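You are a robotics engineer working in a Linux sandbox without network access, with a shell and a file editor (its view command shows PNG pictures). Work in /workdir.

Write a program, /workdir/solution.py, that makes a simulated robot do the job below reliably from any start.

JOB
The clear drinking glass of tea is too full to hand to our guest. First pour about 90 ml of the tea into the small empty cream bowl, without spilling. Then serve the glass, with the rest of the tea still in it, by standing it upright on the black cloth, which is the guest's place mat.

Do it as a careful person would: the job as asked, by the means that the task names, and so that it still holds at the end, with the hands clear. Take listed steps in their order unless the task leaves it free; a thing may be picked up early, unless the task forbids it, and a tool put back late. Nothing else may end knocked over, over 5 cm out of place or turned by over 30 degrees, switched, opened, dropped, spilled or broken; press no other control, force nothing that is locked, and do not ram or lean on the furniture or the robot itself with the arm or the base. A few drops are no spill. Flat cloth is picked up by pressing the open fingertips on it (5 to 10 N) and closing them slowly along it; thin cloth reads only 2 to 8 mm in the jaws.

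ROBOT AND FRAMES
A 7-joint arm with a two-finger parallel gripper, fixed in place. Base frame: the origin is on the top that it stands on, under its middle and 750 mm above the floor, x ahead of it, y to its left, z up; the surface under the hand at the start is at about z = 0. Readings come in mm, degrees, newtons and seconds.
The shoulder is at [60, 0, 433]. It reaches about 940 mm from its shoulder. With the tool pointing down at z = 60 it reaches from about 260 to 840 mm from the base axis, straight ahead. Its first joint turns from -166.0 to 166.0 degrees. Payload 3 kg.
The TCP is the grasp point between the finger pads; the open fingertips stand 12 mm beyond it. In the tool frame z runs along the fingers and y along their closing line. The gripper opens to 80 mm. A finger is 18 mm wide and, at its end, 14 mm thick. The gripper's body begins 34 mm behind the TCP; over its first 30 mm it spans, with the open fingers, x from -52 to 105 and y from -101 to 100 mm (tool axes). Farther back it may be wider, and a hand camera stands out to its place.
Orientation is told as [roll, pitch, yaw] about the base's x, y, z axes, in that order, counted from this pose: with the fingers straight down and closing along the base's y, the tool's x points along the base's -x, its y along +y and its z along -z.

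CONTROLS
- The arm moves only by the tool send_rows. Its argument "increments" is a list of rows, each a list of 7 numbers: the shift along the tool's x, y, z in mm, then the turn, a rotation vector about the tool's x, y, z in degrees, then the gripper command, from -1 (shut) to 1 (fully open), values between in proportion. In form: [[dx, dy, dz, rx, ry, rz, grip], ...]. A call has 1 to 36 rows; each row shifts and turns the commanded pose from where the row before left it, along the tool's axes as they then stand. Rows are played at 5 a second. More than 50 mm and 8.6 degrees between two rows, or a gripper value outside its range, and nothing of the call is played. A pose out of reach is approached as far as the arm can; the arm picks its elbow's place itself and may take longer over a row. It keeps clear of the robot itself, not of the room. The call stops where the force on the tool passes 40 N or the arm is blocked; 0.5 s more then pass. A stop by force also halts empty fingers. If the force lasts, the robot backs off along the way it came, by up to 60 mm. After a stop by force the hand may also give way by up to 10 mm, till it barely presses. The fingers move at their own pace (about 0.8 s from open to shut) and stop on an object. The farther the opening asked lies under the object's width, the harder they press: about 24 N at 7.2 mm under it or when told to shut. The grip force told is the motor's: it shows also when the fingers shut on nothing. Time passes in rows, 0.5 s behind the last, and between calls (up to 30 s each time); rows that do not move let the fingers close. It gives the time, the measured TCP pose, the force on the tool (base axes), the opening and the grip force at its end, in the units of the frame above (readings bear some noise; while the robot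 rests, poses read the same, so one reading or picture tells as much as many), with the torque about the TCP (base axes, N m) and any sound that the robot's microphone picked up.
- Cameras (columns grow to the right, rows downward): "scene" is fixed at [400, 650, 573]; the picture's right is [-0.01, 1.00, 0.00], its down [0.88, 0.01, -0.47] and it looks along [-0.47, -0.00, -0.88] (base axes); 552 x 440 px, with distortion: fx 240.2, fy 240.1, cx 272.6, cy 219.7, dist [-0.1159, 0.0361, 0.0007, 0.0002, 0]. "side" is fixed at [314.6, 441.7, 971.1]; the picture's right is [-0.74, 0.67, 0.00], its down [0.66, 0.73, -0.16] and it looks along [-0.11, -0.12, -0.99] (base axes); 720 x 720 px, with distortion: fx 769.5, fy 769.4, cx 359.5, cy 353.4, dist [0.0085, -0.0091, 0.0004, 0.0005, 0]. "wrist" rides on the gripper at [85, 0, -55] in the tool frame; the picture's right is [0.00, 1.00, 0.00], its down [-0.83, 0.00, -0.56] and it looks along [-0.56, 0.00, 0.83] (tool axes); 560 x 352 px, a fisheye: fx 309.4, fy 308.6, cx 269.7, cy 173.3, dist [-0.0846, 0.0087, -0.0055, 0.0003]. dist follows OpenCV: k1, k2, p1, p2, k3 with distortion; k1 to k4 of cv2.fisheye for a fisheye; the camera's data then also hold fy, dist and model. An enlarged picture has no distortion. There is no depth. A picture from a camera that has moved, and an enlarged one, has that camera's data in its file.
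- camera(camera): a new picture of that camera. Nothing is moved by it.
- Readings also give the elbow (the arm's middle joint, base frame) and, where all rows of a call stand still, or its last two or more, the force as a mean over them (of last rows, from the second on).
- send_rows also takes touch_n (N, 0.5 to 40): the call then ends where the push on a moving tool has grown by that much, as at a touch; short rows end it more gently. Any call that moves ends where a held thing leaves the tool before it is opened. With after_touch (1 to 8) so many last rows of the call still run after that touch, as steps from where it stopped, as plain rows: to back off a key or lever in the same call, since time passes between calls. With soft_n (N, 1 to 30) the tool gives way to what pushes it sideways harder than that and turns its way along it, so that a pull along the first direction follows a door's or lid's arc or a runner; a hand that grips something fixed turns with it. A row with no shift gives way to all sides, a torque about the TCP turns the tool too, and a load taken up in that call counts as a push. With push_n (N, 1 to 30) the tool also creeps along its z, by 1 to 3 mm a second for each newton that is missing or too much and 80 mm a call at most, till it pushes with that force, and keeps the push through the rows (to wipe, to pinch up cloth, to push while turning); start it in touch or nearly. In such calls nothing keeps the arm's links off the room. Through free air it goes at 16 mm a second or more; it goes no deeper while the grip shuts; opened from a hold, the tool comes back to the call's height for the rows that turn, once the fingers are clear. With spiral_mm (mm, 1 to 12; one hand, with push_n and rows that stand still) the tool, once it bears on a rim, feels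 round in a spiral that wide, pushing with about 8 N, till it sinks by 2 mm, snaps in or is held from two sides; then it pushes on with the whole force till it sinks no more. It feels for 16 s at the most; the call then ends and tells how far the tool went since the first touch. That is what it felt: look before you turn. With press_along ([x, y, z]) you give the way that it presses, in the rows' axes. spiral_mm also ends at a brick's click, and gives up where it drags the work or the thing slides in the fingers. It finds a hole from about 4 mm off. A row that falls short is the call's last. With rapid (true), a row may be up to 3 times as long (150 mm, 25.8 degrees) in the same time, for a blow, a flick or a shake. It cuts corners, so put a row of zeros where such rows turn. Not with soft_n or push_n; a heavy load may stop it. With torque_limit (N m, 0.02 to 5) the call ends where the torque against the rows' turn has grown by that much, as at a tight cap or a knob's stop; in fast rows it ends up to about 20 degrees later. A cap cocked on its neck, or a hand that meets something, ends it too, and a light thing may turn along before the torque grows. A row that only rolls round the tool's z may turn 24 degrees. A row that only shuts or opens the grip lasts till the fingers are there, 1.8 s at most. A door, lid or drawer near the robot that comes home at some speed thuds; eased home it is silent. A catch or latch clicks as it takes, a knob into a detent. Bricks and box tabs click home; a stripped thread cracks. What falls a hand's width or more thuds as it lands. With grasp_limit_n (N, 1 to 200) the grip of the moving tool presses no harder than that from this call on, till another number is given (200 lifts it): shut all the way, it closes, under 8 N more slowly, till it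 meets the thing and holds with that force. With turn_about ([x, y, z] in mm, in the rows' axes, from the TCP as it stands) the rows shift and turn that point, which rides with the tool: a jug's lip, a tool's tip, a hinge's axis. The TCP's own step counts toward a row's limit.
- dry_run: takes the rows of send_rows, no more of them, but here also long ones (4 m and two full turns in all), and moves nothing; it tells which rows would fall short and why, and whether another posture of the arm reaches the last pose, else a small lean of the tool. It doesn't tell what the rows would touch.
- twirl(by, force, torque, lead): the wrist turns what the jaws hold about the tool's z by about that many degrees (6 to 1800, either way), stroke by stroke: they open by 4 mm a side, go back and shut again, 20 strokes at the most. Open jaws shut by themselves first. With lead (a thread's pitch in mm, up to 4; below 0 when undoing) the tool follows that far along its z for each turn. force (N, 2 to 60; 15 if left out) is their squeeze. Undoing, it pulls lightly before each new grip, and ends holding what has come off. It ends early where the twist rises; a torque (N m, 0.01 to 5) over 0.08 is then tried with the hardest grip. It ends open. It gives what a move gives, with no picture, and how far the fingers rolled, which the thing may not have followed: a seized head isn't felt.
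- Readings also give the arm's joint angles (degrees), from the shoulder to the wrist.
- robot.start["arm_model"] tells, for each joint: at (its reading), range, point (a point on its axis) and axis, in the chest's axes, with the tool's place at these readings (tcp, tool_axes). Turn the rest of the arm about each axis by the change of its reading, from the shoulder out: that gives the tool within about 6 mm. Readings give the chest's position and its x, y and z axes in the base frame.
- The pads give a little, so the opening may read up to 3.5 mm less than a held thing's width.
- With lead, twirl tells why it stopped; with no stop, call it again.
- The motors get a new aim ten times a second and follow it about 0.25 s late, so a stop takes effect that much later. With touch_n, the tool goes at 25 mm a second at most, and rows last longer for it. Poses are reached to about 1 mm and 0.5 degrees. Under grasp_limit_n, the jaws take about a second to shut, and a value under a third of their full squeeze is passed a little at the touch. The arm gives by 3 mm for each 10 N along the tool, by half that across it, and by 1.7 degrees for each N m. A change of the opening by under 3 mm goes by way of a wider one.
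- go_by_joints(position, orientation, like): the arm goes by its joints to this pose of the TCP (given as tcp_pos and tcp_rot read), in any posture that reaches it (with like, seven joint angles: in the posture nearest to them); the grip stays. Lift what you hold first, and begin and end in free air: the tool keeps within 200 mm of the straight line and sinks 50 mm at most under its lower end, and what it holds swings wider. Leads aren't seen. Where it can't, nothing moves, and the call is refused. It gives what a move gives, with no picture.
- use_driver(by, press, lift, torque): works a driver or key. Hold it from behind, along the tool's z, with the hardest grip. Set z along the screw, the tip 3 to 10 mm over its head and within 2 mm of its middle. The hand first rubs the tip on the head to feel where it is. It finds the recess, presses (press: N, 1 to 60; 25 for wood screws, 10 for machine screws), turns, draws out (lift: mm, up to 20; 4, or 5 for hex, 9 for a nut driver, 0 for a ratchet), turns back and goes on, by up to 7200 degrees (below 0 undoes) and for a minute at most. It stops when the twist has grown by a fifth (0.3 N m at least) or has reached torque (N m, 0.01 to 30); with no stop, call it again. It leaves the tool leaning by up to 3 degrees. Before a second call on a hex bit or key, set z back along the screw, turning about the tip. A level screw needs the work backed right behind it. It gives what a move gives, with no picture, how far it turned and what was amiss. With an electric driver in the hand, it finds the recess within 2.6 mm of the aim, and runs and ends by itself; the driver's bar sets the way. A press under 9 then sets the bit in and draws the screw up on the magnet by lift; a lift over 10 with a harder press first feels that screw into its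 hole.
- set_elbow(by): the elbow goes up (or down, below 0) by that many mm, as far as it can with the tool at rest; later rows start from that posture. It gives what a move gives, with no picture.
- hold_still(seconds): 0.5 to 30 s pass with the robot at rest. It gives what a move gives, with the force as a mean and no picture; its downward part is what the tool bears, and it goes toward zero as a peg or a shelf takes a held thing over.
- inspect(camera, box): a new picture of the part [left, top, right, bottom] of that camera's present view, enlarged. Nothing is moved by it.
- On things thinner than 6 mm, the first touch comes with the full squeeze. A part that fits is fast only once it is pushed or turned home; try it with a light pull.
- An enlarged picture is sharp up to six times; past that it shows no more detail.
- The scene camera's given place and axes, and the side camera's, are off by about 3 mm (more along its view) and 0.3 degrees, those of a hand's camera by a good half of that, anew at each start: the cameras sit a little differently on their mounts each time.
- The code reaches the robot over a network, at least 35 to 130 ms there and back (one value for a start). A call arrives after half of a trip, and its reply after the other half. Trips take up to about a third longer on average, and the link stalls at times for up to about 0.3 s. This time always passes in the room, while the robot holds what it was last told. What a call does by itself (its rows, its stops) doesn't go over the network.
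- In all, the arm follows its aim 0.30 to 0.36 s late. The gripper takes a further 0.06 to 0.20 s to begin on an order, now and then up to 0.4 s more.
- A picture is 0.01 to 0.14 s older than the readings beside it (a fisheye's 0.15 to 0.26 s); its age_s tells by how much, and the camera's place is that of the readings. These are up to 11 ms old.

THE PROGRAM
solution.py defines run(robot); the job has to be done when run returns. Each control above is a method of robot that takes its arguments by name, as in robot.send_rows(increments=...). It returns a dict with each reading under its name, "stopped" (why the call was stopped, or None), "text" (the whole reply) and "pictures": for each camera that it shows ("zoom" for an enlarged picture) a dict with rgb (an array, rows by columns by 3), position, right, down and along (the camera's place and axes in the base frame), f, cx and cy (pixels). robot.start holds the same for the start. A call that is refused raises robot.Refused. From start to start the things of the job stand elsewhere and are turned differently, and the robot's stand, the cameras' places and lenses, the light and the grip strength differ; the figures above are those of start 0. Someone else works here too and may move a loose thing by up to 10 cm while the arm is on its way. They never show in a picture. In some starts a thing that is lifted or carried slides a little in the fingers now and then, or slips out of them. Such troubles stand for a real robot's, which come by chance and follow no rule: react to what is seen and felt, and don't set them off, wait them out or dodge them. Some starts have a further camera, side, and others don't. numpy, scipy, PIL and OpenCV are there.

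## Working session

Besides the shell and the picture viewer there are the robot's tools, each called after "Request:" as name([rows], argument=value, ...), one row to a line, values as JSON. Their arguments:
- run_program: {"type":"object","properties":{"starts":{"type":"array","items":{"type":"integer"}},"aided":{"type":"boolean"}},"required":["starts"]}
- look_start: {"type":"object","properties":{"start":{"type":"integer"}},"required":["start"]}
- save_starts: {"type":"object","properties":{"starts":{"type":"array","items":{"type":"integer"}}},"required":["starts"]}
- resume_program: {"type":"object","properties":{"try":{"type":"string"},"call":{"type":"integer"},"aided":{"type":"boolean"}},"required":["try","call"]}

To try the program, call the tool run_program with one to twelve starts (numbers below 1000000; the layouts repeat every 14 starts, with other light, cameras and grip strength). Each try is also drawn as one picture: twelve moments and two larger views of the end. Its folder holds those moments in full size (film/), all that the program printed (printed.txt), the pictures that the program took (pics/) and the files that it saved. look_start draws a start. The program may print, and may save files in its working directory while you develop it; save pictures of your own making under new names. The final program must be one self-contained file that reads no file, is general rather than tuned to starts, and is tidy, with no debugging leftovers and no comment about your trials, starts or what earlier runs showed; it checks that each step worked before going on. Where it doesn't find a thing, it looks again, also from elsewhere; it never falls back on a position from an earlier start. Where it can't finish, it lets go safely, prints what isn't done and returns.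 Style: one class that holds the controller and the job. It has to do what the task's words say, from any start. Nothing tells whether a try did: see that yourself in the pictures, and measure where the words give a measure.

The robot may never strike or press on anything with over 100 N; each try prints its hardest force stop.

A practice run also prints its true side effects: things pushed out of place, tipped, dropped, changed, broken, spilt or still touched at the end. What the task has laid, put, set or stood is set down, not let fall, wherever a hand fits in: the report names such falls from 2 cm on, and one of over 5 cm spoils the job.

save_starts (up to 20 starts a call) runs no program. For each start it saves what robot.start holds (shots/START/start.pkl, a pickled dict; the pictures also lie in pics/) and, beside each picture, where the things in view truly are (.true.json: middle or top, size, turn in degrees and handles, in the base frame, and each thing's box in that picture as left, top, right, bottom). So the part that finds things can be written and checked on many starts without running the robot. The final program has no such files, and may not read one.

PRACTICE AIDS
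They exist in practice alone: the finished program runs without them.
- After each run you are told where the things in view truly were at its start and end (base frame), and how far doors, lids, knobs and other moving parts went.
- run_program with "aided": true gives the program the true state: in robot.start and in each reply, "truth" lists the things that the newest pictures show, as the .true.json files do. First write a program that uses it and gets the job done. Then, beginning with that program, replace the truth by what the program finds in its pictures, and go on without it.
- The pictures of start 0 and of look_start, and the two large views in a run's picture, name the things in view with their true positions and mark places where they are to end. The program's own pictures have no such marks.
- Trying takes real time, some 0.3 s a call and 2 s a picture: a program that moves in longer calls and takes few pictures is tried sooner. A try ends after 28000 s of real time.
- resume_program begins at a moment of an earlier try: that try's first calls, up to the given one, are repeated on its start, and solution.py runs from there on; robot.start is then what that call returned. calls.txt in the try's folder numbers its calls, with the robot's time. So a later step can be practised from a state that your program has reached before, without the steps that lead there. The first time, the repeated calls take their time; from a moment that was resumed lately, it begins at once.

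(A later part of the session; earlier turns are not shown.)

Request:
run_program(starts=[7001,7015,7000,7002,7003,7004,7005], aided=false)

```text
start 7001: the program ran to its end; ended at 224 s after 79 calls; force stops 0; side effects: none; picture: runs/038_start7001/film.png
truly, at the start (base frame, mm): brush water glass middle [313.0, 746.0, 46.0], turned 131.0 degrees; brush bowl middle [210.0, 363.0, 23.0], turned -134.0 degrees; work cloth middle [51.0, 500.0, 1.0]
truly, at the end (base frame, mm): brush water glass middle [102.0, 560.0, 47.0], turned -143.0 degrees; brush bowl middle [210.0, 363.0, 23.0], turned -134.0 degrees; work cloth middle [51.0, 500.0, 1.0]; pen case lid middle [-81.0, 500.0, 22.0], turned to -0.0 degrees (shut 0.0, open 115.0); pen case middle [-81.0, 500.0, 7.0], turned 45.0 degrees; sponge middle [188.0, 873.0, 16.0]
truly, parts that move: resin lamp switch slides from 0 (shut) to 12 (open) mm: 0 at the start, 0 to 0 on the way, 0 at the end; resin lamp drawer slides from 0 (shut) to 105 (open) mm: 0 at the start, 0 to 0 on the way, 0 at the end; pen case lid turns from 0 (shut) to 115 (open) degrees: -0 at the start, -0 to -0 on the way, -0 at the end
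Done: about 96 ml are in the bowl, and the glass stands on the cloth.

start 7015: the program ran to its end; ended at 153 s after 62 calls; force stops 0; side effects: none; picture: runs/038_start7015/film.png
truly, at the start (base frame, mm): brush water glass middle [313.0, 746.0, 46.0], turned 131.0 degrees; brush bowl middle [210.0, 363.0, 23.0], turned -134.0 degrees; work cloth middle [51.0, 500.0, 1.0]
truly, at the end (base frame, mm): brush water glass middle [103.0, 559.0, 47.0], turned -154.0 degrees; brush bowl middle [210.0, 363.0, 23.0], turned -134.0 degrees; work cloth middle [51.0, 500.0, 1.0]; pen case lid middle [-81.0, 500.0, 22.0], turned to -0.0 degrees (shut 0.0, open 115.0); pen case middle [-81.0, 500.0, 7.0], turned 45.0 degrees; sponge middle [188.0, 873.0, 16.0]
truly, parts that move: resin lamp switch slides from 0 (shut) to 12 (open) mm: 0 at the start, 0 to 0 on the way, 0 at the end; resin lamp drawer slides from 0 (shut) to 105 (open) mm: 0 at the start, 0 to 0 on the way, 0 at the end; pen case lid turns from 0 (shut) to 115 (open) degrees: -0 at the start, -0 to -0 on the way, -0 at the end
Done: about 92 ml are in the bowl, and the glass stands on the cloth.

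start 7000: the program ran to its end; ended at 181 s after 89 calls; force stops 0; side effects: none; picture: runs/038_start7000/film.png
truly, at the start (base frame, mm): brush water glass middle [302.0, 616.0, 46.0], turned 122.0 degrees; brush bowl middle [354.0, 350.0, 23.0], turned 77.0 degrees; work cloth middle [51.0, 500.0, 1.0]; pen case lid middle [-81.0, 500.0, 22.0], turned to -0.0 degrees (shut 0.0, open 115.0); pen case middle [-81.0, 500.0, 7.0], turned 45.0 degrees; wide cloud washi tape middle [-229.0, 565.0, 79.0], turned 63.0 degrees; eraser middle [-148.0, 543.0, 7.0], turned 63.0 degrees; wide garden washi tape middle [-258.0, 542.0, 88.0], turned 25.0 degrees; open-fronted desk box middle [-164.0, 640.0, 32.0], turned 44.0 degrees; wide moss washi tape middle [-239.0, 525.0, 59.0], turned 40.0 degrees; mini memo pad middle [-166.0, 559.0, 6.0], turned 63.0 degrees; mini glue bottle middle [-173.0, 503.0, 11.0], turned -21.0 degrees; narrow dotted washi tape middle [-241.0, 454.0, 63.0], turned 76.0 degrees; wide night washi tape middle [-237.0, 563.0, 45.0], turned 70.0 degrees; wash washi tape middle [-250.0, 446.0, 73.0], turned -123.0 degrees; wide leaf washi tape middle [-246.0, 481.0, 57.0], turned 55.0 degrees
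truly, at the end (base frame, mm): brush water glass middle [42.0, 460.0, 47.0], turned -110.0 degrees; work cloth middle [51.0, 499.0, 1.0]; pen case lid middle [-81.0, 500.0, 22.0], turned to -0.0 degrees (shut 0.0, open 115.0); pen case middle [-81.0, 500.0, 7.0], turned 45.0 degrees; eraser middle [-148.0, 543.0, 7.0], turned 63.0 degrees; mini glue bottle middle [-173.0, 503.0, 11.0], turned -21.0 degrees
truly, parts that move: pen case lid turns from 0 (shut) to 115 (open) degrees: -0 at the start, -0 to -0 on the way, -0 at the end; resin lamp switch slides from 0 (shut) to 12 (open) mm: 0 at the start, 0 to 0 on the way, 0 at the end; resin lamp drawer slides from 0 (shut) to 105 (open) mm: 0 at the start, 0 to 0 on the way, 0 at the end
Setback: the glass is not in the fingers.
Done: about 89 ml are in the bowl, and the glass stands on the cloth.

start 7002: the program ran to its end; ended at 146 s after 64 calls; force stops 0; side effects: none; picture: runs/038_start7002/film.png
truly, at the start (base frame, mm): brush water glass middle [388.0, 670.0, 46.0], turned 156.0 degrees; brush bowl middle [363.0, 409.0, 23.0], turned 81.0 degrees; work cloth middle [122.0, 499.0, 1.0]; rosy sticker pack middle [-125.0, 353.0, 39.0], turned 0.0 degrees; landscape sticker pack middle [-133.0, 351.0, 38.0], turned 0.0 degrees; blossom washi tape middle [-199.0, 450.0, 83.0], turned 53.0 degrees; wash washi tape middle [-180.0, 446.0, 73.0], turned -123.0 degrees; glitter washi tape middle [-191.0, 431.0, 69.0], turned -23.0 degrees; pebble sticker pack middle [-127.0, 335.0, 33.0], turned 0.0 degrees; thank-you sticker pack middle [-168.0, 337.0, 38.0], turned 0.0 degrees; bunny sticker pack middle [-153.0, 318.0, 34.0], turned 0.0 degrees; vine sticker pack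 middle [-154.0, 370.0, 35.0], turned 0.0 degrees; ink sticker pack middle [-173.0, 337.0, 36.0], turned 0.0 degrees; flower sticker pack middle [-174.0, 334.0, 36.0], turned 0.0 degrees; dot sticker pack middle [-167.0, 371.0, 37.0], turned 0.0 degrees; narrow dotted washi tape middle [-170.0, 454.0, 63.0], turned 76.0 degrees
truly, at the end (base frame, mm): brush water glass middle [160.0, 499.0, 47.0], turned 145.0 degrees; brush bowl middle [363.0, 409.0, 23.0], turned 81.0 degrees; work cloth middle [122.0, 499.0, 1.0]; pen case lid middle [-10.0, 500.0, 22.0], turned to -0.0 degrees (shut 0.0, open 115.0); pen case middle [-11.0, 500.0, 7.0], turned 45.0 degrees; rosy sticker pack middle [-125.0, 353.0, 39.0], turned 0.0 degrees; pebble sticker pack middle [-127.0, 335.0, 33.0], turned 0.0 degrees; landscape sticker pack middle [-133.0, 351.0, 38.0], turned 0.0 degrees; bunny sticker book middle [-144.0, 357.0, 29.0], turned 0.0 degrees; bear sticker book middle [-144.0, 336.0, 27.0], turned 0.0 degrees; checked sticker pack middle [-139.0, 294.0, 27.0], turned 0.0 degrees; memo flag pack middle [-118.0, 435.0, 1.0], turned -26.0 degrees; toadstool sticker book middle [-144.0, 318.0, 26.0], turned 0.0 degrees; eraser middle [-77.0, 543.0, 7.0], turned 63.0 degrees; vine sticker pack middle [-154.0, 370.0, 35.0], turned 0.0 degrees; star sticker book middle [-144.0, 301.0, 25.0], turned 0.0 degrees
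truly, parts that move: resin lamp switch slides from 0 (shut) to 12 (open) mm: 0 at the start, 0 to 0 on the way, 0 at the end; resin lamp drawer slides from 0 (shut) to 105 (open) mm: 0 at the start, 0 to 0 on the way, 0 at the end; pen case lid turns from 0 (shut) to 115 (open) degrees: -0 at the start, -0 to -0 on the way, -0 at the end
Done: about 90 ml are in the bowl, and the glass stands on the cloth.

start 7003: the program ran to its end; ended at 128 s after 61 calls; force stops 0; side effects: none; picture: runs/038_start7003/film.png
truly, at the start (base frame, mm): brush water glass middle [335.0, 701.0, 46.0], turned 37.0 degrees; brush bowl middle [378.0, 470.0, 23.0], turned 110.0 degrees; work cloth middle [51.0, 500.0, 1.0]; wide garden washi tape middle [-258.0, 542.0, 88.0], turned 25.0 degrees; wide cloud washi tape middle [-229.0, 565.0, 79.0], turned 63.0 degrees; blossom washi tape middle [-270.0, 450.0, 83.0], turned 53.0 degrees; wash washi tape middle [-250.0, 446.0, 73.0], turned -123.0 degrees; wide moss washi tape middle [-239.0, 525.0, 59.0], turned 40.0 degrees; narrow dotted washi tape middle [-241.0, 454.0, 63.0], turned 76.0 degrees; wide heart washi tape middle [-279.0, 538.0, 72.0], turned 42.0 degrees; wide leaf washi tape middle [-246.0, 481.0, 57.0], turned 55.0 degrees; glitter washi tape middle [-261.0, 431.0, 69.0], turned -23.0 degrees; berry washi tape middle [-279.0, 502.0, 62.0], turned 50.0 degrees; dahlia washi tape middle [-300.0, 470.0, 73.0], turned 71.0 degrees; narrow plain washi tape middle [-244.0, 498.0, 48.0], turned 2.0 degrees; wide candy washi tape middle [-316.0, 519.0, 76.0], turned 27.0 degrees
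truly, at the end (base frame, mm): brush water glass middle [41.0, 440.0, 47.0], turned 160.0 degrees; brush bowl middle [378.0, 470.0, 23.0], turned 110.0 degrees; work cloth middle [51.0, 499.0, 1.0]; pen case lid middle [-81.0, 500.0, 22.0], turned to -0.0 degrees (shut 0.0, open 115.0); pen case middle [-81.0, 500.0, 7.0], turned 45.0 degrees; eraser middle [-148.0, 543.0, 7.0], turned 63.0 degrees; rosy sticker pack middle [-196.0, 353.0, 39.0], turned 0.0 degrees; mini glue bottle middle [-173.0, 503.0, 11.0], turned -21.0 degrees
truly, parts that move: resin lamp switch slides from 0 (shut) to 12 (open) mm: 0 at the start, 0 to 0 on the way, 0 at the end; pen case lid turns from 0 (shut) to 115 (open) degrees: -0 at the start, -0 to -0 on the way, -0 at the end; resin lamp drawer slides from 0 (shut) to 105 (open) mm: 0 at the start, 0 to 0 on the way, 0 at the end
Done: about 88 ml are in the bowl, and the glass stands on the cloth.

start 7004: the program ran to its end; ended at 148 s after 64 calls; force stops 0; side effects: none; picture: runs/038_start7004/film.png
truly, at the start (base frame, mm): brush water glass middle [288.0, 715.0, 46.0], turned -140.0 degrees; brush bowl middle [256.0, 400.0, 23.0], turned 143.0 degrees; work cloth middle [51.0, 500.0, 1.0]; wide garden washi tape middle [-258.0, 542.0, 88.0], turned 25.0 degrees; blossom washi tape middle [-270.0, 450.0, 83.0], turned 53.0 degrees; wide cloud washi tape middle [-229.0, 565.0, 79.0], turned 63.0 degrees; wide heart washi tape middle [-279.0, 538.0, 72.0], turned 42.0 degrees; wash washi tape middle [-250.0, 446.0, 73.0], turned -123.0 degrees; wide candy washi tape middle [-316.0, 519.0, 76.0], turned 27.0 degrees; dahlia washi tape middle [-300.0, 470.0, 73.0], turned 71.0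 degrees; berry washi tape middle [-279.0, 502.0, 62.0], turned 50.0 degrees; narrow dotted washi tape middle [-241.0, 454.0, 63.0], turned 76.0 degrees; wide moss washi tape middle [-239.0, 525.0, 59.0], turned 40.0 degrees; glitter washi tape middle [-261.0, 431.0, 69.0], turned -23.0 degrees; wide leaf washi tape middle [-246.0, 481.0, 57.0], turned 55.0 degrees; meadow washi tape middle [-326.0, 461.0, 73.0], turned -73.0 degrees
truly, at the end (base frame, mm): brush water glass middle [99.0, 539.0, 47.0], turned -118.0 degrees; brush bowl middle [256.0, 400.0, 23.0], turned 143.0 degrees; work cloth middle [51.0, 499.0, 1.0]; pen case lid middle [-81.0, 500.0, 22.0], turned to -0.0 degrees (shut 0.0, open 115.0); pen case middle [-81.0, 500.0, 7.0], turned 45.0 degrees; rosy sticker pack middle [-196.0, 353.0, 39.0], turned 0.0 degrees; landscape sticker pack middle [-203.0, 351.0, 38.0], turned 0.0 degrees; pebble sticker pack middle [-198.0, 335.0, 33.0], turned 0.0 degrees; eraser middle [-148.0, 543.0, 7.0], turned 63.0 degrees; narrow dotted washi tape middle [-241.0, 454.0, 63.0], turned 76.0 degrees; mini glue bottle middle [-173.0, 503.0, 11.0], turned -21.0 degrees; bunny sticker book middle [-215.0, 357.0, 29.0], turned 0.0 degrees; memo flag pack middle [-189.0, 435.0, 1.0], turned -26.0 degrees; wash washi tape middle [-250.0, 446.0, 73.0], turned -123.0 degrees; vine sticker pack middle [-224.0, 370.0, 35.0], turned 0.0 degrees; memo block middle [-188.0, 483.0, 3.0], turned -29.0 degrees
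truly, parts that move: resin lamp switch slides from 0 (shut) to 12 (open) mm: 0 at the start, 0 to 0 on the way, 0 at the end; pen case lid turns from 0 (shut) to 115 (open) degrees: -0 at the start, -0 to -0 on the way, -0 at the end; resin lamp drawer slides from 0 (shut) to 105 (open) mm: 0 at the start, 0 to 0 on the way, 0 at the end
Done: about 93 ml are in the bowl, and the glass stands on the cloth.

start 7005: the program ran to its end; ended at 125 s after 60 calls; force stops 0; side effects: none; picture: runs/038_start7005/film.png
truly, at the start (base frame, mm): brush water glass middle [349.0, 765.0, 46.0], turned -83.0 degrees; brush bowl middle [335.0, 433.0, 23.0], turned -29.0 degrees; work cloth middle [86.0, 535.0, 1.0]; wide cloud washi tape middle [-194.0, 601.0, 79.0], turned 63.0 degrees; pen case lid middle [-46.0, 535.0, 22.0], turned to -0.0 degrees (shut 0.0, open 115.0); wide garden washi tape middle [-223.0, 578.0, 88.0], turned 25.0 degrees; wash washi tape middle [-215.0, 481.0, 73.0], turned -123.0 degrees; narrow dotted washi tape middle [-205.0, 490.0, 63.0], turned 76.0 degrees; wide moss washi tape middle [-203.0, 561.0, 59.0], turned 40.0 degrees; blossom washi tape middle [-234.0, 485.0, 83.0], turned 53.0 degrees; pen case middle [-46.0, 535.0, 7.0], turned 45.0 degrees; wide leaf washi tape middle [-211.0, 517.0, 57.0], turned 55.0 degrees; narrow plain washi tape middle [-208.0, 533.0, 48.0], turned 2.0 degrees; glitter washi tape middle [-226.0, 466.0, 69.0], turned -23.0 degrees; eraser middle [-113.0, 579.0, 7.0], turned 63.0 degrees; mini glue bottle middle [-138.0, 538.0, 11.0], turned -21.0 degrees
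truly, at the end (base frame, mm): brush water glass middle [82.0, 498.0, 47.0], turned -59.0 degrees; brush bowl middle [335.0, 433.0, 23.0], turned -29.0 degrees; work cloth middle [86.0, 535.0, 1.0]; pen case lid middle [-46.0, 535.0, 22.0], turned to -0.0 degrees (shut 0.0, open 115.0); pen case middle [-46.0, 535.0, 7.0], turned 45.0 degrees; rosy sticker pack middle [-161.0, 388.0, 39.0], turned 0.0 degrees; pebble sticker pack middle [-162.0, 370.0, 33.0], turned 0.0 degrees; landscape sticker pack middle [-168.0, 386.0, 38.0], turned 0.0 degrees; bunny sticker book middle [-179.0, 392.0, 29.0], turned 0.0 degrees; checked sticker pack middle [-174.0, 330.0, 27.0], turned 0.0 degrees; toadstool sticker book middle [-179.0, 353.0, 26.0], turned 0.0 degrees; star sticker book middle [-179.0, 336.0, 25.0], turned 0.0 degrees; memo flag pack middle [-154.0, 471.0, 1.0], turned -26.0 degrees; vine sticker pack middle [-189.0, 406.0, 35.0], turned 0.0 degrees; bunny sticker pack middle [-188.0, 353.0, 34.0], turned 0.0 degrees; eraser middle [-113.0, 579.0, 7.0], turned 63.0 degrees
truly, parts that move: pen case lid turns from 0 (shut) to 115 (open) degrees: -0 at the start, -0 to -0 on the way, -0 at the end; resin lamp switch slides from 0 (shut) to 12 (open) mm: 0 at the start, 0 to 0 on the way, 0 at the end; resin lamp drawer slides from 0 (shut) to 105 (open) mm: 0 at the start, 0 to 0 on the way, 0 at the end
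Done: about 90 ml are in the bowl, and the glass stands on the cloth.
```

```bash
cd /workdir; cmp solution.py dev/clean_038.py && echo same; wc -l solution.py; ls runs | tail -12
```

```text
same
1154 solution.py
035_start5011
036_start5012
036_start5013
037_start5012
037_start5013
038_start7000
038_start7001
038_start7002
038_start7003
038_start7004
038_start7005
038_start7015
```

Request:
run_program(starts=[7006,7007,7008,7009,7010,7011,7012,7013])

```text
start 7006: the program ran to its end; ended at 156 s after 62 calls; force stops 0; side effects: none; picture: runs/039_start7006/film.png
truly, at the start (base frame, mm): brush water glass middle [339.0, 773.0, 46.0], turned 161.0 degrees; brush bowl middle [300.0, 393.0, 23.0], turned 129.0 degrees; work cloth middle [51.0, 500.0, 1.0]; pen case lid middle [-81.0, 500.0, 22.0], turned to -0.0 degrees (shut 0.0, open 115.0); pen case middle [-81.0, 500.0, 7.0], turned 45.0 degrees; eraser middle [-148.0, 543.0, 7.0], turned 63.0 degrees; wide cloud washi tape middle [-229.0, 565.0, 79.0], turned 63.0 degrees; open-fronted desk box middle [-164.0, 640.0, 32.0], turned 44.0 degrees; mini glue bottle middle [-173.0, 503.0, 11.0], turned -21.0 degrees; mini memo pad middle [-166.0, 559.0, 6.0], turned 63.0 degrees
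truly, at the end (base frame, mm): brush water glass middle [24.0, 419.0, 47.0], turned -129.0 degrees; brush bowl middle [300.0, 393.0, 23.0], turned 129.0 degrees; work cloth middle [51.0, 499.0, 1.0]; pen case lid middle [-81.0, 500.0, 22.0], turned to -0.0 degrees (shut 0.0, open 115.0); pen case middle [-81.0, 500.0, 7.0], turned 45.0 degrees; rosy sticker pack middle [-196.0, 353.0, 39.0], turned 0.0 degrees; pebble sticker pack middle [-198.0, 335.0, 33.0], turned 0.0 degrees; landscape sticker pack middle [-203.0, 351.0, 38.0], turned 0.0 degrees; bunny sticker book middle [-215.0, 357.0, 29.0], turned 0.0 degrees; eraser middle [-148.0, 543.0, 7.0], turned 63.0 degrees; checked sticker pack middle [-210.0, 294.0, 27.0], turned 0.0 degrees; bear sticker book middle [-215.0, 336.0, 27.0], turned 0.0 degrees; memo flag pack middle [-189.0, 435.0, 1.0], turned -26.0 degrees; toadstool sticker book middle [-214.0, 318.0, 26.0], turned 0.0 degrees; star sticker book middle [-214.0, 301.0, 25.0], turned 0.0 degrees
truly, parts that move: pen case lid turns from 0 (shut) to 115 (open) degrees: -0 at the start, -0 to -0 on the way, -0 at the end; resin lamp switch slides from 0 (shut) to 12 (open) mm: 0 at the start, 0 to 0 on the way, 0 at the end; resin lamp drawer slides from 0 (shut) to 105 (open) mm: 0 at the start, 0 to 0 on the way, 0 at the end
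Done: about 97 ml are in the bowl, and the glass stands on the cloth.

start 7007: the program ran to its end; ended at 118 s after 61 calls; force stops 0; side effects: none; picture: runs/039_start7007/film.png
truly, at the start (base frame, mm): brush water glass middle [306.0, 675.0, 46.0], turned 47.0 degrees; brush bowl middle [305.0, 399.0, 23.0], turned -139.0 degrees; work cloth middle [86.0, 535.0, 1.0]; pen case lid middle [-46.0, 535.0, 22.0], turned to -0.0 degrees (shut 0.0, open 115.0); pen case middle [-46.0, 535.0, 7.0], turned 45.0 degrees; rosy sticker pack middle [-161.0, 388.0, 39.0], turned 0.0 degrees; landscape sticker pack middle [-168.0, 386.0, 38.0], turned 0.0 degrees; pebble sticker pack middle [-162.0, 370.0, 33.0], turned 0.0 degrees; checked sticker pack middle [-174.0, 330.0, 27.0], turned 0.0 degrees; vine sticker pack middle [-189.0, 406.0, 35.0], turned 0.0 degrees; toadstool sticker book middle [-179.0, 353.0, 26.0], turned 0.0 degrees; bunny sticker pack middle [-188.0, 353.0, 34.0], turned 0.0 degrees; star sticker book middle [-179.0, 336.0, 25.0], turned 0.0 degrees; posy sticker pack middle [-187.0, 334.0, 28.0], turned 0.0 degrees; dot sticker pack middle [-202.0, 406.0, 37.0], turned 0.0 degrees; thank-you sticker pack middle [-204.0, 372.0, 38.0], turned 0.0 degrees
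truly, at the end (base frame, mm): brush water glass middle [140.0, 540.0, 47.0], turned 53.0 degrees; brush bowl middle [305.0, 399.0, 23.0], turned -139.0 degrees; work cloth middle [86.0, 535.0, 1.0]; pen case lid middle [-46.0, 535.0, 22.0], turned to -0.0 degrees (shut 0.0, open 115.0); pen case middle [-46.0, 535.0, 7.0], turned 45.0 degrees; rosy sticker pack middle [-161.0, 388.0, 39.0], turned 0.0 degrees; landscape sticker pack middle [-168.0, 386.0, 38.0], turned 0.0 degrees; pebble sticker pack middle [-162.0, 370.0, 33.0], turned 0.0 degrees; vine sticker pack middle [-189.0, 406.0, 35.0], turned 0.0 degrees; memo flag pack middle [-154.0, 471.0, 1.0], turned -26.0 degrees; bunny sticker pack middle [-188.0, 353.0, 34.0], turned 0.0 degrees; checked sticker pack middle [-174.0, 330.0, 27.0], turned 0.0 degrees; dot sticker pack middle [-202.0, 406.0, 37.0], turned 0.0 degrees; mini glue bottle middle [-138.0, 538.0, 11.0], turned -21.0 degrees; glitter washi tape middle [-226.0, 466.0, 69.0], turned -23.0 degrees; star sticker book middle [-179.0, 336.0, 25.0], turned 0.0 degrees
truly, parts that move: pen case lid turns from 0 (shut) to 115 (open) degrees: -0 at the start, -0 to -0 on the way, -0 at the end; resin lamp drawer slides from 0 (shut) to 105 (open) mm: 0 at the start, 0 to 0 on the way, 0 at the end; resin lamp switch slides from 0 (shut) to 12 (open) mm: 0 at the start, 0 to 0 on the way, 0 at the end
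Done: about 88 ml are in the bowl, and the glass stands on the cloth.

start 7008: the program ran to its end; ended at 126 s after 61 calls; force stops 0; side effects: none; picture: runs/039_start7008/film.png
truly, at the start (base frame, mm): brush water glass middle [291.0, 701.0, 46.0], turned -80.0 degrees; brush bowl middle [397.0, 379.0, 23.0], turned -112.0 degrees; work cloth middle [51.0, 500.0, 1.0]; pen case lid middle [-81.0, 500.0, 22.0], turned to -0.0 degrees (shut 0.0, open 115.0); pen case middle [-81.0, 500.0, 7.0], turned 45.0 degrees; eraser middle [-148.0, 543.0, 7.0], turned 63.0 degrees
truly, at the end (base frame, mm): brush water glass middle [61.0, 479.0, 47.0], turned -36.0 degrees; brush bowl middle [397.0, 379.0, 23.0], turned -112.0 degrees; work cloth middle [51.0, 500.0, 1.0]; pen case lid middle [-81.0, 500.0, 22.0], turned to -0.0 degrees (shut 0.0, open 115.0); pen case middle [-81.0, 500.0, 7.0], turned 45.0 degrees; rosy sticker pack middle [-196.0, 353.0, 39.0], turned 0.0 degrees; pebble sticker pack middle [-198.0, 335.0, 33.0], turned 0.0 degrees; landscape sticker pack middle [-203.0, 351.0, 38.0], turned 0.0 degrees; eraser middle [-148.0, 543.0, 7.0], turned 63.0 degrees; mini glue bottle middle [-173.0, 503.0, 11.0], turned -21.0 degrees; memo flag pack middle [-189.0, 435.0, 1.0], turned -26.0 degrees
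truly, parts that move: pen case lid turns from 0 (shut) to 115 (open) degrees: -0 at the start, -0 to -0 on the way, -0 at the end; resin lamp switch slides from 0 (shut) to 12 (open) mm: 0 at the start, 0 to 0 on the way, 0 at the end; resin lamp drawer slides from 0 (shut) to 105 (open) mm: 0 at the start, 0 to 0 on the way, 0 at the end
Done: about 87 ml are in the bowl, and the glass stands on the cloth.

start 7009: the program ran to its end; ended at 126 s after 60 calls; force stops 0; side effects: none; picture: runs/039_start7009/film.png
truly, at the start (base frame, mm): brush water glass middle [229.0, 765.0, 46.0], turned -95.0 degrees; brush bowl middle [395.0, 416.0, 23.0], turned -163.0 degrees; work cloth middle [51.0, 500.0, 1.0]
truly, at the end (base frame, mm): brush water glass middle [62.0, 480.0, 47.0], turned -66.0 degrees; brush bowl middle [395.0, 416.0, 23.0], turned -163.0 degrees; work cloth middle [51.0, 500.0, 1.0]; pen case lid middle [-81.0, 500.0, 22.0], turned to -0.0 degrees (shut 0.0, open 115.0); pen case middle [-81.0, 500.0, 7.0], turned 45.0 degrees; rosy sticker pack middle [-196.0, 353.0, 39.0], turned 0.0 degrees; pebble sticker pack middle [-198.0, 335.0, 33.0], turned 0.0 degrees; landscape sticker pack middle [-203.0, 351.0, 38.0], turned 0.0 degrees; eraser middle [-148.0, 543.0, 7.0], turned 63.0 degrees
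truly, parts that move: resin lamp switch slides from 0 (shut) to 12 (open) mm: 0 at the start, 0 to 0 on the way, 0 at the end; resin lamp drawer slides from 0 (shut) to 105 (open) mm: 0 at the start, 0 to 0 on the way, 0 at the end; pen case lid turns from 0 (shut) to 115 (open) degrees: -0 at the start, -0 to -0 on the way, -0 at the end
Done: about 94 ml are in the bowl, and the glass stands on the cloth.

start 7010: the program ran to its end; ended at 161 s after 75 calls; force stops 0; side effects: none; picture: runs/039_start7010/film.png
truly, at the start (base frame, mm): brush water glass middle [206.0, 750.0, 46.0], turned 118.0 degrees; brush bowl middle [378.0, 474.0, 23.0], turned 133.0 degrees; work cloth middle [51.0, 500.0, 1.0]; blossom washi tape middle [-270.0, 450.0, 83.0], turned 53.0 degrees; wash washi tape middle [-250.0, 446.0, 73.0], turned -123.0 degrees; wide garden washi tape middle [-258.0, 542.0, 88.0], turned 25.0 degrees; narrow dotted washi tape middle [-241.0, 454.0, 63.0], turned 76.0 degrees; glitter washi tape middle [-261.0, 431.0, 69.0], turned -23.0 degrees; wide cloud washi tape middle [-229.0, 565.0, 79.0], turned 63.0 degrees; wide leaf washi tape middle [-246.0, 481.0, 57.0], turned 55.0 degrees; dahlia washi tape middle [-300.0, 470.0, 73.0], turned 71.0 degrees; wide moss washi tape middle [-239.0, 525.0, 59.0], turned 40.0 degrees; wide heart washi tape middle [-279.0, 538.0, 72.0], turned 42.0 degrees; berry washi tape middle [-279.0, 502.0, 62.0], turned 50.0 degrees; wave washi tape middle [-293.0, 469.0, 63.0], turned 71.0 degrees; lavender washi tape middle [-301.0, 437.0, 65.0], turned -15.0 degrees
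truly, at the end (base frame, mm): brush water glass middle [61.0, 479.0, 47.0], turned 159.0 degrees; brush bowl middle [378.0, 474.0, 23.0], turned 133.0 degrees; work cloth middle [51.0, 500.0, 1.0]; pen case lid middle [-81.0, 500.0, 22.0], turned to -0.0 degrees (shut 0.0, open 115.0); pen case middle [-81.0, 500.0, 7.0], turned 45.0 degrees; rosy sticker pack middle [-196.0, 353.0, 39.0], turned 0.0 degrees; pebble sticker pack middle [-198.0, 335.0, 33.0], turned 0.0 degrees; landscape sticker pack middle [-203.0, 351.0, 38.0], turned 0.0 degrees; eraser middle [-148.0, 543.0, 7.0], turned 63.0 degrees
truly, parts that move: resin lamp switch slides from 0 (shut) to 12 (open) mm: 0 at the start, 0 to 0 on the way, 0 at the end; pen case lid turns from 0 (shut) to 115 (open) degrees: -0 at the start, -0 to -0 on the way, -0 at the end; resin lamp drawer slides from 0 (shut) to 105 (open) mm: 0 at the start, 0 to 0 on the way, 0 at the end
Done: about 90 ml are in the bowl, and the glass stands on the cloth.

start 7011: the program ran to its end; ended at 180 s after 67 calls; force stops 0; side effects: none; picture: runs/039_start7011/film.png
truly, at the start (base frame, mm): brush water glass middle [359.0, 751.0, 46.0], turned -159.0 degrees; brush bowl middle [377.0, 392.0, 23.0], turned 133.0 degrees; work cloth middle [51.0, 500.0, 1.0]; rosy sticker pack middle [-196.0, 353.0, 39.0], turned 0.0 degrees; landscape sticker pack middle [-203.0, 351.0, 38.0], turned 0.0 degrees; pebble sticker pack middle [-198.0, 335.0, 33.0], turned 0.0 degrees; bunny sticker pack middle [-224.0, 318.0, 34.0], turned 0.0 degrees; wash washi tape middle [-250.0, 446.0, 73.0], turned -123.0 degrees; vine sticker pack middle [-224.0, 370.0, 35.0], turned 0.0 degrees; checked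 sticker pack middle [-210.0, 294.0, 27.0], turned 0.0 degrees; thank-you sticker pack middle [-239.0, 337.0, 38.0], turned 0.0 degrees; blossom washi tape middle [-270.0, 450.0, 83.0], turned 53.0 degrees; glitter washi tape middle [-261.0, 431.0, 69.0], turned -23.0 degrees; star sticker book middle [-214.0, 301.0, 25.0], turned 0.0 degrees; posy sticker pack middle [-222.0, 298.0, 28.0], turned 0.0 degrees; dot sticker pack middle [-238.0, 371.0, 37.0], turned 0.0 degrees
truly, at the end (base frame, mm): brush water glass middle [60.0, 480.0, 47.0], turned -116.0 degrees; brush bowl middle [377.0, 392.0, 23.0], turned 133.0 degrees; work cloth middle [51.0, 500.0, 1.0]; pen case lid middle [-81.0, 500.0, 22.0], turned to -0.0 degrees (shut 0.0, open 115.0); pen case middle [-81.0, 500.0, 7.0], turned 45.0 degrees; rosy sticker pack middle [-196.0, 353.0, 39.0], turned 0.0 degrees; pebble sticker pack middle [-198.0, 335.0, 33.0], turned 0.0 degrees; landscape sticker pack middle [-203.0, 351.0, 38.0], turned 0.0 degrees; eraser middle [-148.0, 543.0, 7.0], turned 63.0 degrees; mini glue bottle middle [-173.0, 503.0, 11.0], turned -21.0 degrees; memo flag pack middle [-189.0, 435.0, 1.0], turned -26.0 degrees
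truly, parts that move: resin lamp switch slides from 0 (shut) to 12 (open) mm: 0 at the start, 0 to 0 on the way, 0 at the end; resin lamp drawer slides from 0 (shut) to 105 (open) mm: 0 at the start, 0 to 0 on the way, 0 at the end; pen case lid turns from 0 (shut) to 115 (open) degrees: -0 at the start, -0 to -0 on the way, -0 at the end
Done: about 91 ml are in the bowl, and the glass stands on the cloth.

start 7012: the program ran to its end; ended at 129 s after 60 calls; force stops 0; side effects: none; picture: runs/039_start7012/film.png
truly, at the start (base frame, mm): brush water glass middle [318.0, 827.0, 46.0], turned -71.0 degrees; brush bowl middle [374.0, 373.0, 23.0], turned 164.0 degrees; work cloth middle [51.0, 500.0, 1.0]
truly, at the end (base frame, mm): brush water glass middle [63.0, 478.0, 47.0], turned -25.0 degrees; brush bowl middle [374.0, 373.0, 23.0], turned 164.0 degrees; work cloth middle [51.0, 500.0, 1.0]; pen case lid middle [-81.0, 500.0, 22.0], turned to -0.0 degrees (shut 0.0, open 115.0); pen case middle [-81.0, 500.0, 7.0], turned 45.0 degrees; rosy sticker pack middle [-196.0, 353.0, 39.0], turned 0.0 degrees; pebble sticker pack middle [-198.0, 335.0, 33.0], turned 0.0 degrees; landscape sticker pack middle [-203.0, 351.0, 38.0], turned 0.0 degrees; eraser middle [-148.0, 543.0, 7.0], turned 63.0 degrees
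truly, parts that move: resin lamp switch slides from 0 (shut) to 12 (open) mm: 0 at the start, 0 to 0 on the way, 0 at the end; resin lamp drawer slides from 0 (shut) to 105 (open) mm: 0 at the start, 0 to 0 on the way, 0 at the end; pen case lid turns from 0 (shut) to 115 (open) degrees: -0 at the start, -0 to -0 on the way, -0 at the end
Done: about 87 ml are in the bowl, and the glass stands on the cloth.

start 7013: the program ran to its end; ended at 125 s after 60 calls; force stops 0; side effects: none; picture: runs/039_start7013/film.png
truly, at the start (base frame, mm): brush water glass middle [825.0, -412.0, 46.0], turned -78.0 degrees; brush bowl middle [448.0, -491.0, 23.0], turned 146.0 degrees; work cloth middle [500.0, -121.0, 1.0]
truly, at the end (base frame, mm): brush water glass middle [498.0, -142.0, 47.0], turned -37.0 degrees; brush bowl middle [448.0, -491.0, 23.0], turned 146.0 degrees; work cloth middle [500.0, -121.0, 1.0]; pen case lid middle [500.0, 11.0, 22.0], turned to -0.0 degrees (shut 0.0, open 115.0); pen case middle [500.0, 11.0, 7.0], turned -45.0 degrees; rosy sticker pack middle [353.0, 125.0, 39.0], turned -90.0 degrees; pebble sticker pack middle [335.0, 127.0, 33.0], turned -90.0 degrees; landscape sticker pack middle [351.0, 133.0, 38.0], turned -90.0 degrees; eraser middle [543.0, 78.0, 7.0], turned -27.0 degrees; memo flag pack middle [435.0, 118.0, 1.0], turned -116.0 degrees; mini glue bottle middle [503.0, 103.0, 11.0], turned -111.0 degrees; checked sticker pack middle [294.0, 139.0, 27.0], turned -90.0 degrees; toadstool sticker book middle [318.0, 144.0, 26.0], turned -90.0 degrees; vine sticker pack middle [370.0, 154.0, 35.0], turned -90.0 degrees; star sticker book middle [301.0, 144.0, 25.0], turned -90.0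 degrees; memo block middle [483.0, 118.0, 3.0], turned -119.0 degrees
truly, parts that move: resin lamp switch slides from 0 (shut) to 12 (open) mm: 0 at the start, 0 to 0 on the way, 0 at the end; resin lamp drawer slides from 0 (shut) to 105 (open) mm: 0 at the start, 0 to 0 on the way, 0 at the end; pen case lid turns from 0 (shut) to 115 (open) degrees: -0 at the start, -0 to -0 on the way, -0 at the end
Done: about 92 ml are in the bowl, and the glass stands on the cloth.
```

```bash
cd /workdir; for d in runs/038_start* runs/039_start*; do echo "== $d"; cat $d/printed.txt; done; cat dev/relevel.py; ls runs/039_start7006 runs/039_start7006/film runs/039_start7006/pics
```

```text
== runs/038_start7000
Setback: the glass is not in the fingers.
Done: about 89 ml are in the bowl, and the glass stands on the cloth.
== runs/038_start7001
Done: about 96 ml are in the bowl, and the glass stands on the cloth.
== runs/038_start7002
Done: about 90 ml are in the bowl, and the glass stands on the cloth.
== runs/038_start7003
Done: about 88 ml are in the bowl, and the glass stands on the cloth.
== runs/038_start7004
Done: about 93 ml are in the bowl, and the glass stands on the cloth.
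== runs/038_start7005
Done: about 90 ml are in the bowl, and the glass stands on the cloth.
== runs/038_start7015
Done: about 92 ml are in the bowl, and the glass stands on the cloth.
== runs/039_start7006
Done: about 97 ml are in the bowl, and the glass stands on the cloth.
== runs/039_start7007
Done: about 88 ml are in the bowl, and the glass stands on the cloth.
== runs/039_start7008
Done: about 87 ml are in the bowl, and the glass stands on the cloth.
== runs/039_start7009
Done: about 94 ml are in the bowl, and the glass stands on the cloth.
== runs/039_start7010
Done: about 90 ml are in the bowl, and the glass stands on the cloth.
== runs/039_start7011
Done: about 91 ml are in the bowl, and the glass stands on the cloth.
== runs/039_start7012
Done: about 87 ml are in the bowl, and the glass stands on the cloth.
== runs/039_start7013
Done: about 92 ml are in the bowl, and the glass stands on the cloth.
"""Re-measure hold and level from the wrist pictures that a clean run saved."""
import pickle,sys,glob,json,numpy as np,cv2
from scipy.spatial.transform import Rotation
import importlib.util
spec=importlib.util.spec_from_file_location('sol','/workdir/dev/clean_035.py'); sol=importlib.util.module_from_spec(spec); spec.loader.exec_module(sol)
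class R: pass
def load(f):
    p={k:(np.array(v) if isinstance(v,list) else v) for k,v in json.load(open(f[:-3]+'json')).items()}; p['rgb']=cv2.imread(f)[...,::-1].copy(); return p
for d in sys.argv[1:]:
    r=R(); r.start=pickle.load(open('/workdir/shots/0/start.pkl','rb')); t=sol.TeaServer(r)
    fs=sorted(glob.glob(d+'/pics/*_wrist.png')); p0=load(fs[0])
    cam=lambda p: np.stack([p['right'],p['down'],p['along']],1)
    rel=sol.TOOL_DOWN.T@cam(p0); mount0=t.mount.copy(); best=0; print('==',d)
    for f in fs[1:]:
        p=load(f); axes=Rotation.from_matrix(cam(p)@rel.T).as_matrix(); pos=p['position']-axes@mount0
        t.pose=lambda pos=pos,axes=axes:(pos,axes)
        if abs(pos[2]-260)<4 and not best:
            t.mount,best=t.fit_mount(p); print('mount',t.mount.round(1),round(best,2))
        if best and 85<pos[2]<136:
            q=t.placed('wrist',p); h,hq=t.fit_hold(q,0.0)
            if hq>0.4: t.hold=h
            tilt=np.degrees(np.arccos(t.held_rim(t.hold)[1][2])); line=f'{f[-13:-10]} z{pos[2]:.0f} hold {h.round(1).tolist()} q{hq:.2f} tilt {tilt:.1f}'
            if tilt<8: l,lq=t.fit_level(q); line+=f'  ml {t.millilitres(l):.1f} q{lq:.2f}'
            print(line)
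runs/039_start7006:
calls.txt
film
film.png
pics
printed.txt
solution.py

runs/039_start7006/film:
00_0s.png
01_5s.png
02_5s.png
03_32s.png
04_55s.png
05_62s.png
06_78s.png
07_94s.png
08_127s.png
09_145s.png
10_155s.png
11_156s.png

runs/039_start7006/pics:
000_scene.json
000_scene.png
000_side.json
000_side.png
000_wrist.json
000_wrist.png
001_side.json
001_side.png
002_scene.json
002_scene.png
003_wrist.json
003_wrist.png
004_zoom.json
004_zoom.png
005_zoom.json
005_zoom.png
007_side.json
007_side.png
009_scene.json
009_scene.png
010_wrist.json
010_wrist.png
011_zoom.json
011_zoom.png
012_zoom.json
012_zoom.png
015_wrist.json
015_wrist.png
016_zoom.json
016_zoom.png
018_wrist.json
018_wrist.png
021_wrist.json
021_wrist.png
023_wrist.json
023_wrist.png
027_wrist.json
027_wrist.png
029_wrist.json
029_wrist.png
032_wrist.json
032_wrist.png
036_wrist.json
036_wrist.png
038_wrist.json
038_wrist.png
041_wrist.json
041_wrist.png
043_wrist.json
043_wrist.png
048_wrist.json
048_wrist.png
051_wrist.json
051_wrist.png
054_wrist.json
054_wrist.png
055_side.json
055_side.png
056_scene.json
056_scene.png
057_wrist.json
057_wrist.png
061_wrist.json
061_wrist.png
063_wrist.json
063_wrist.png
066_wrist.json
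066_wrist.png
072_side.json
072_side.png
073_scene.json
073_scene.png
074_wrist.json
074_wrist.png
075_zoom.json
075_zoom.png
```

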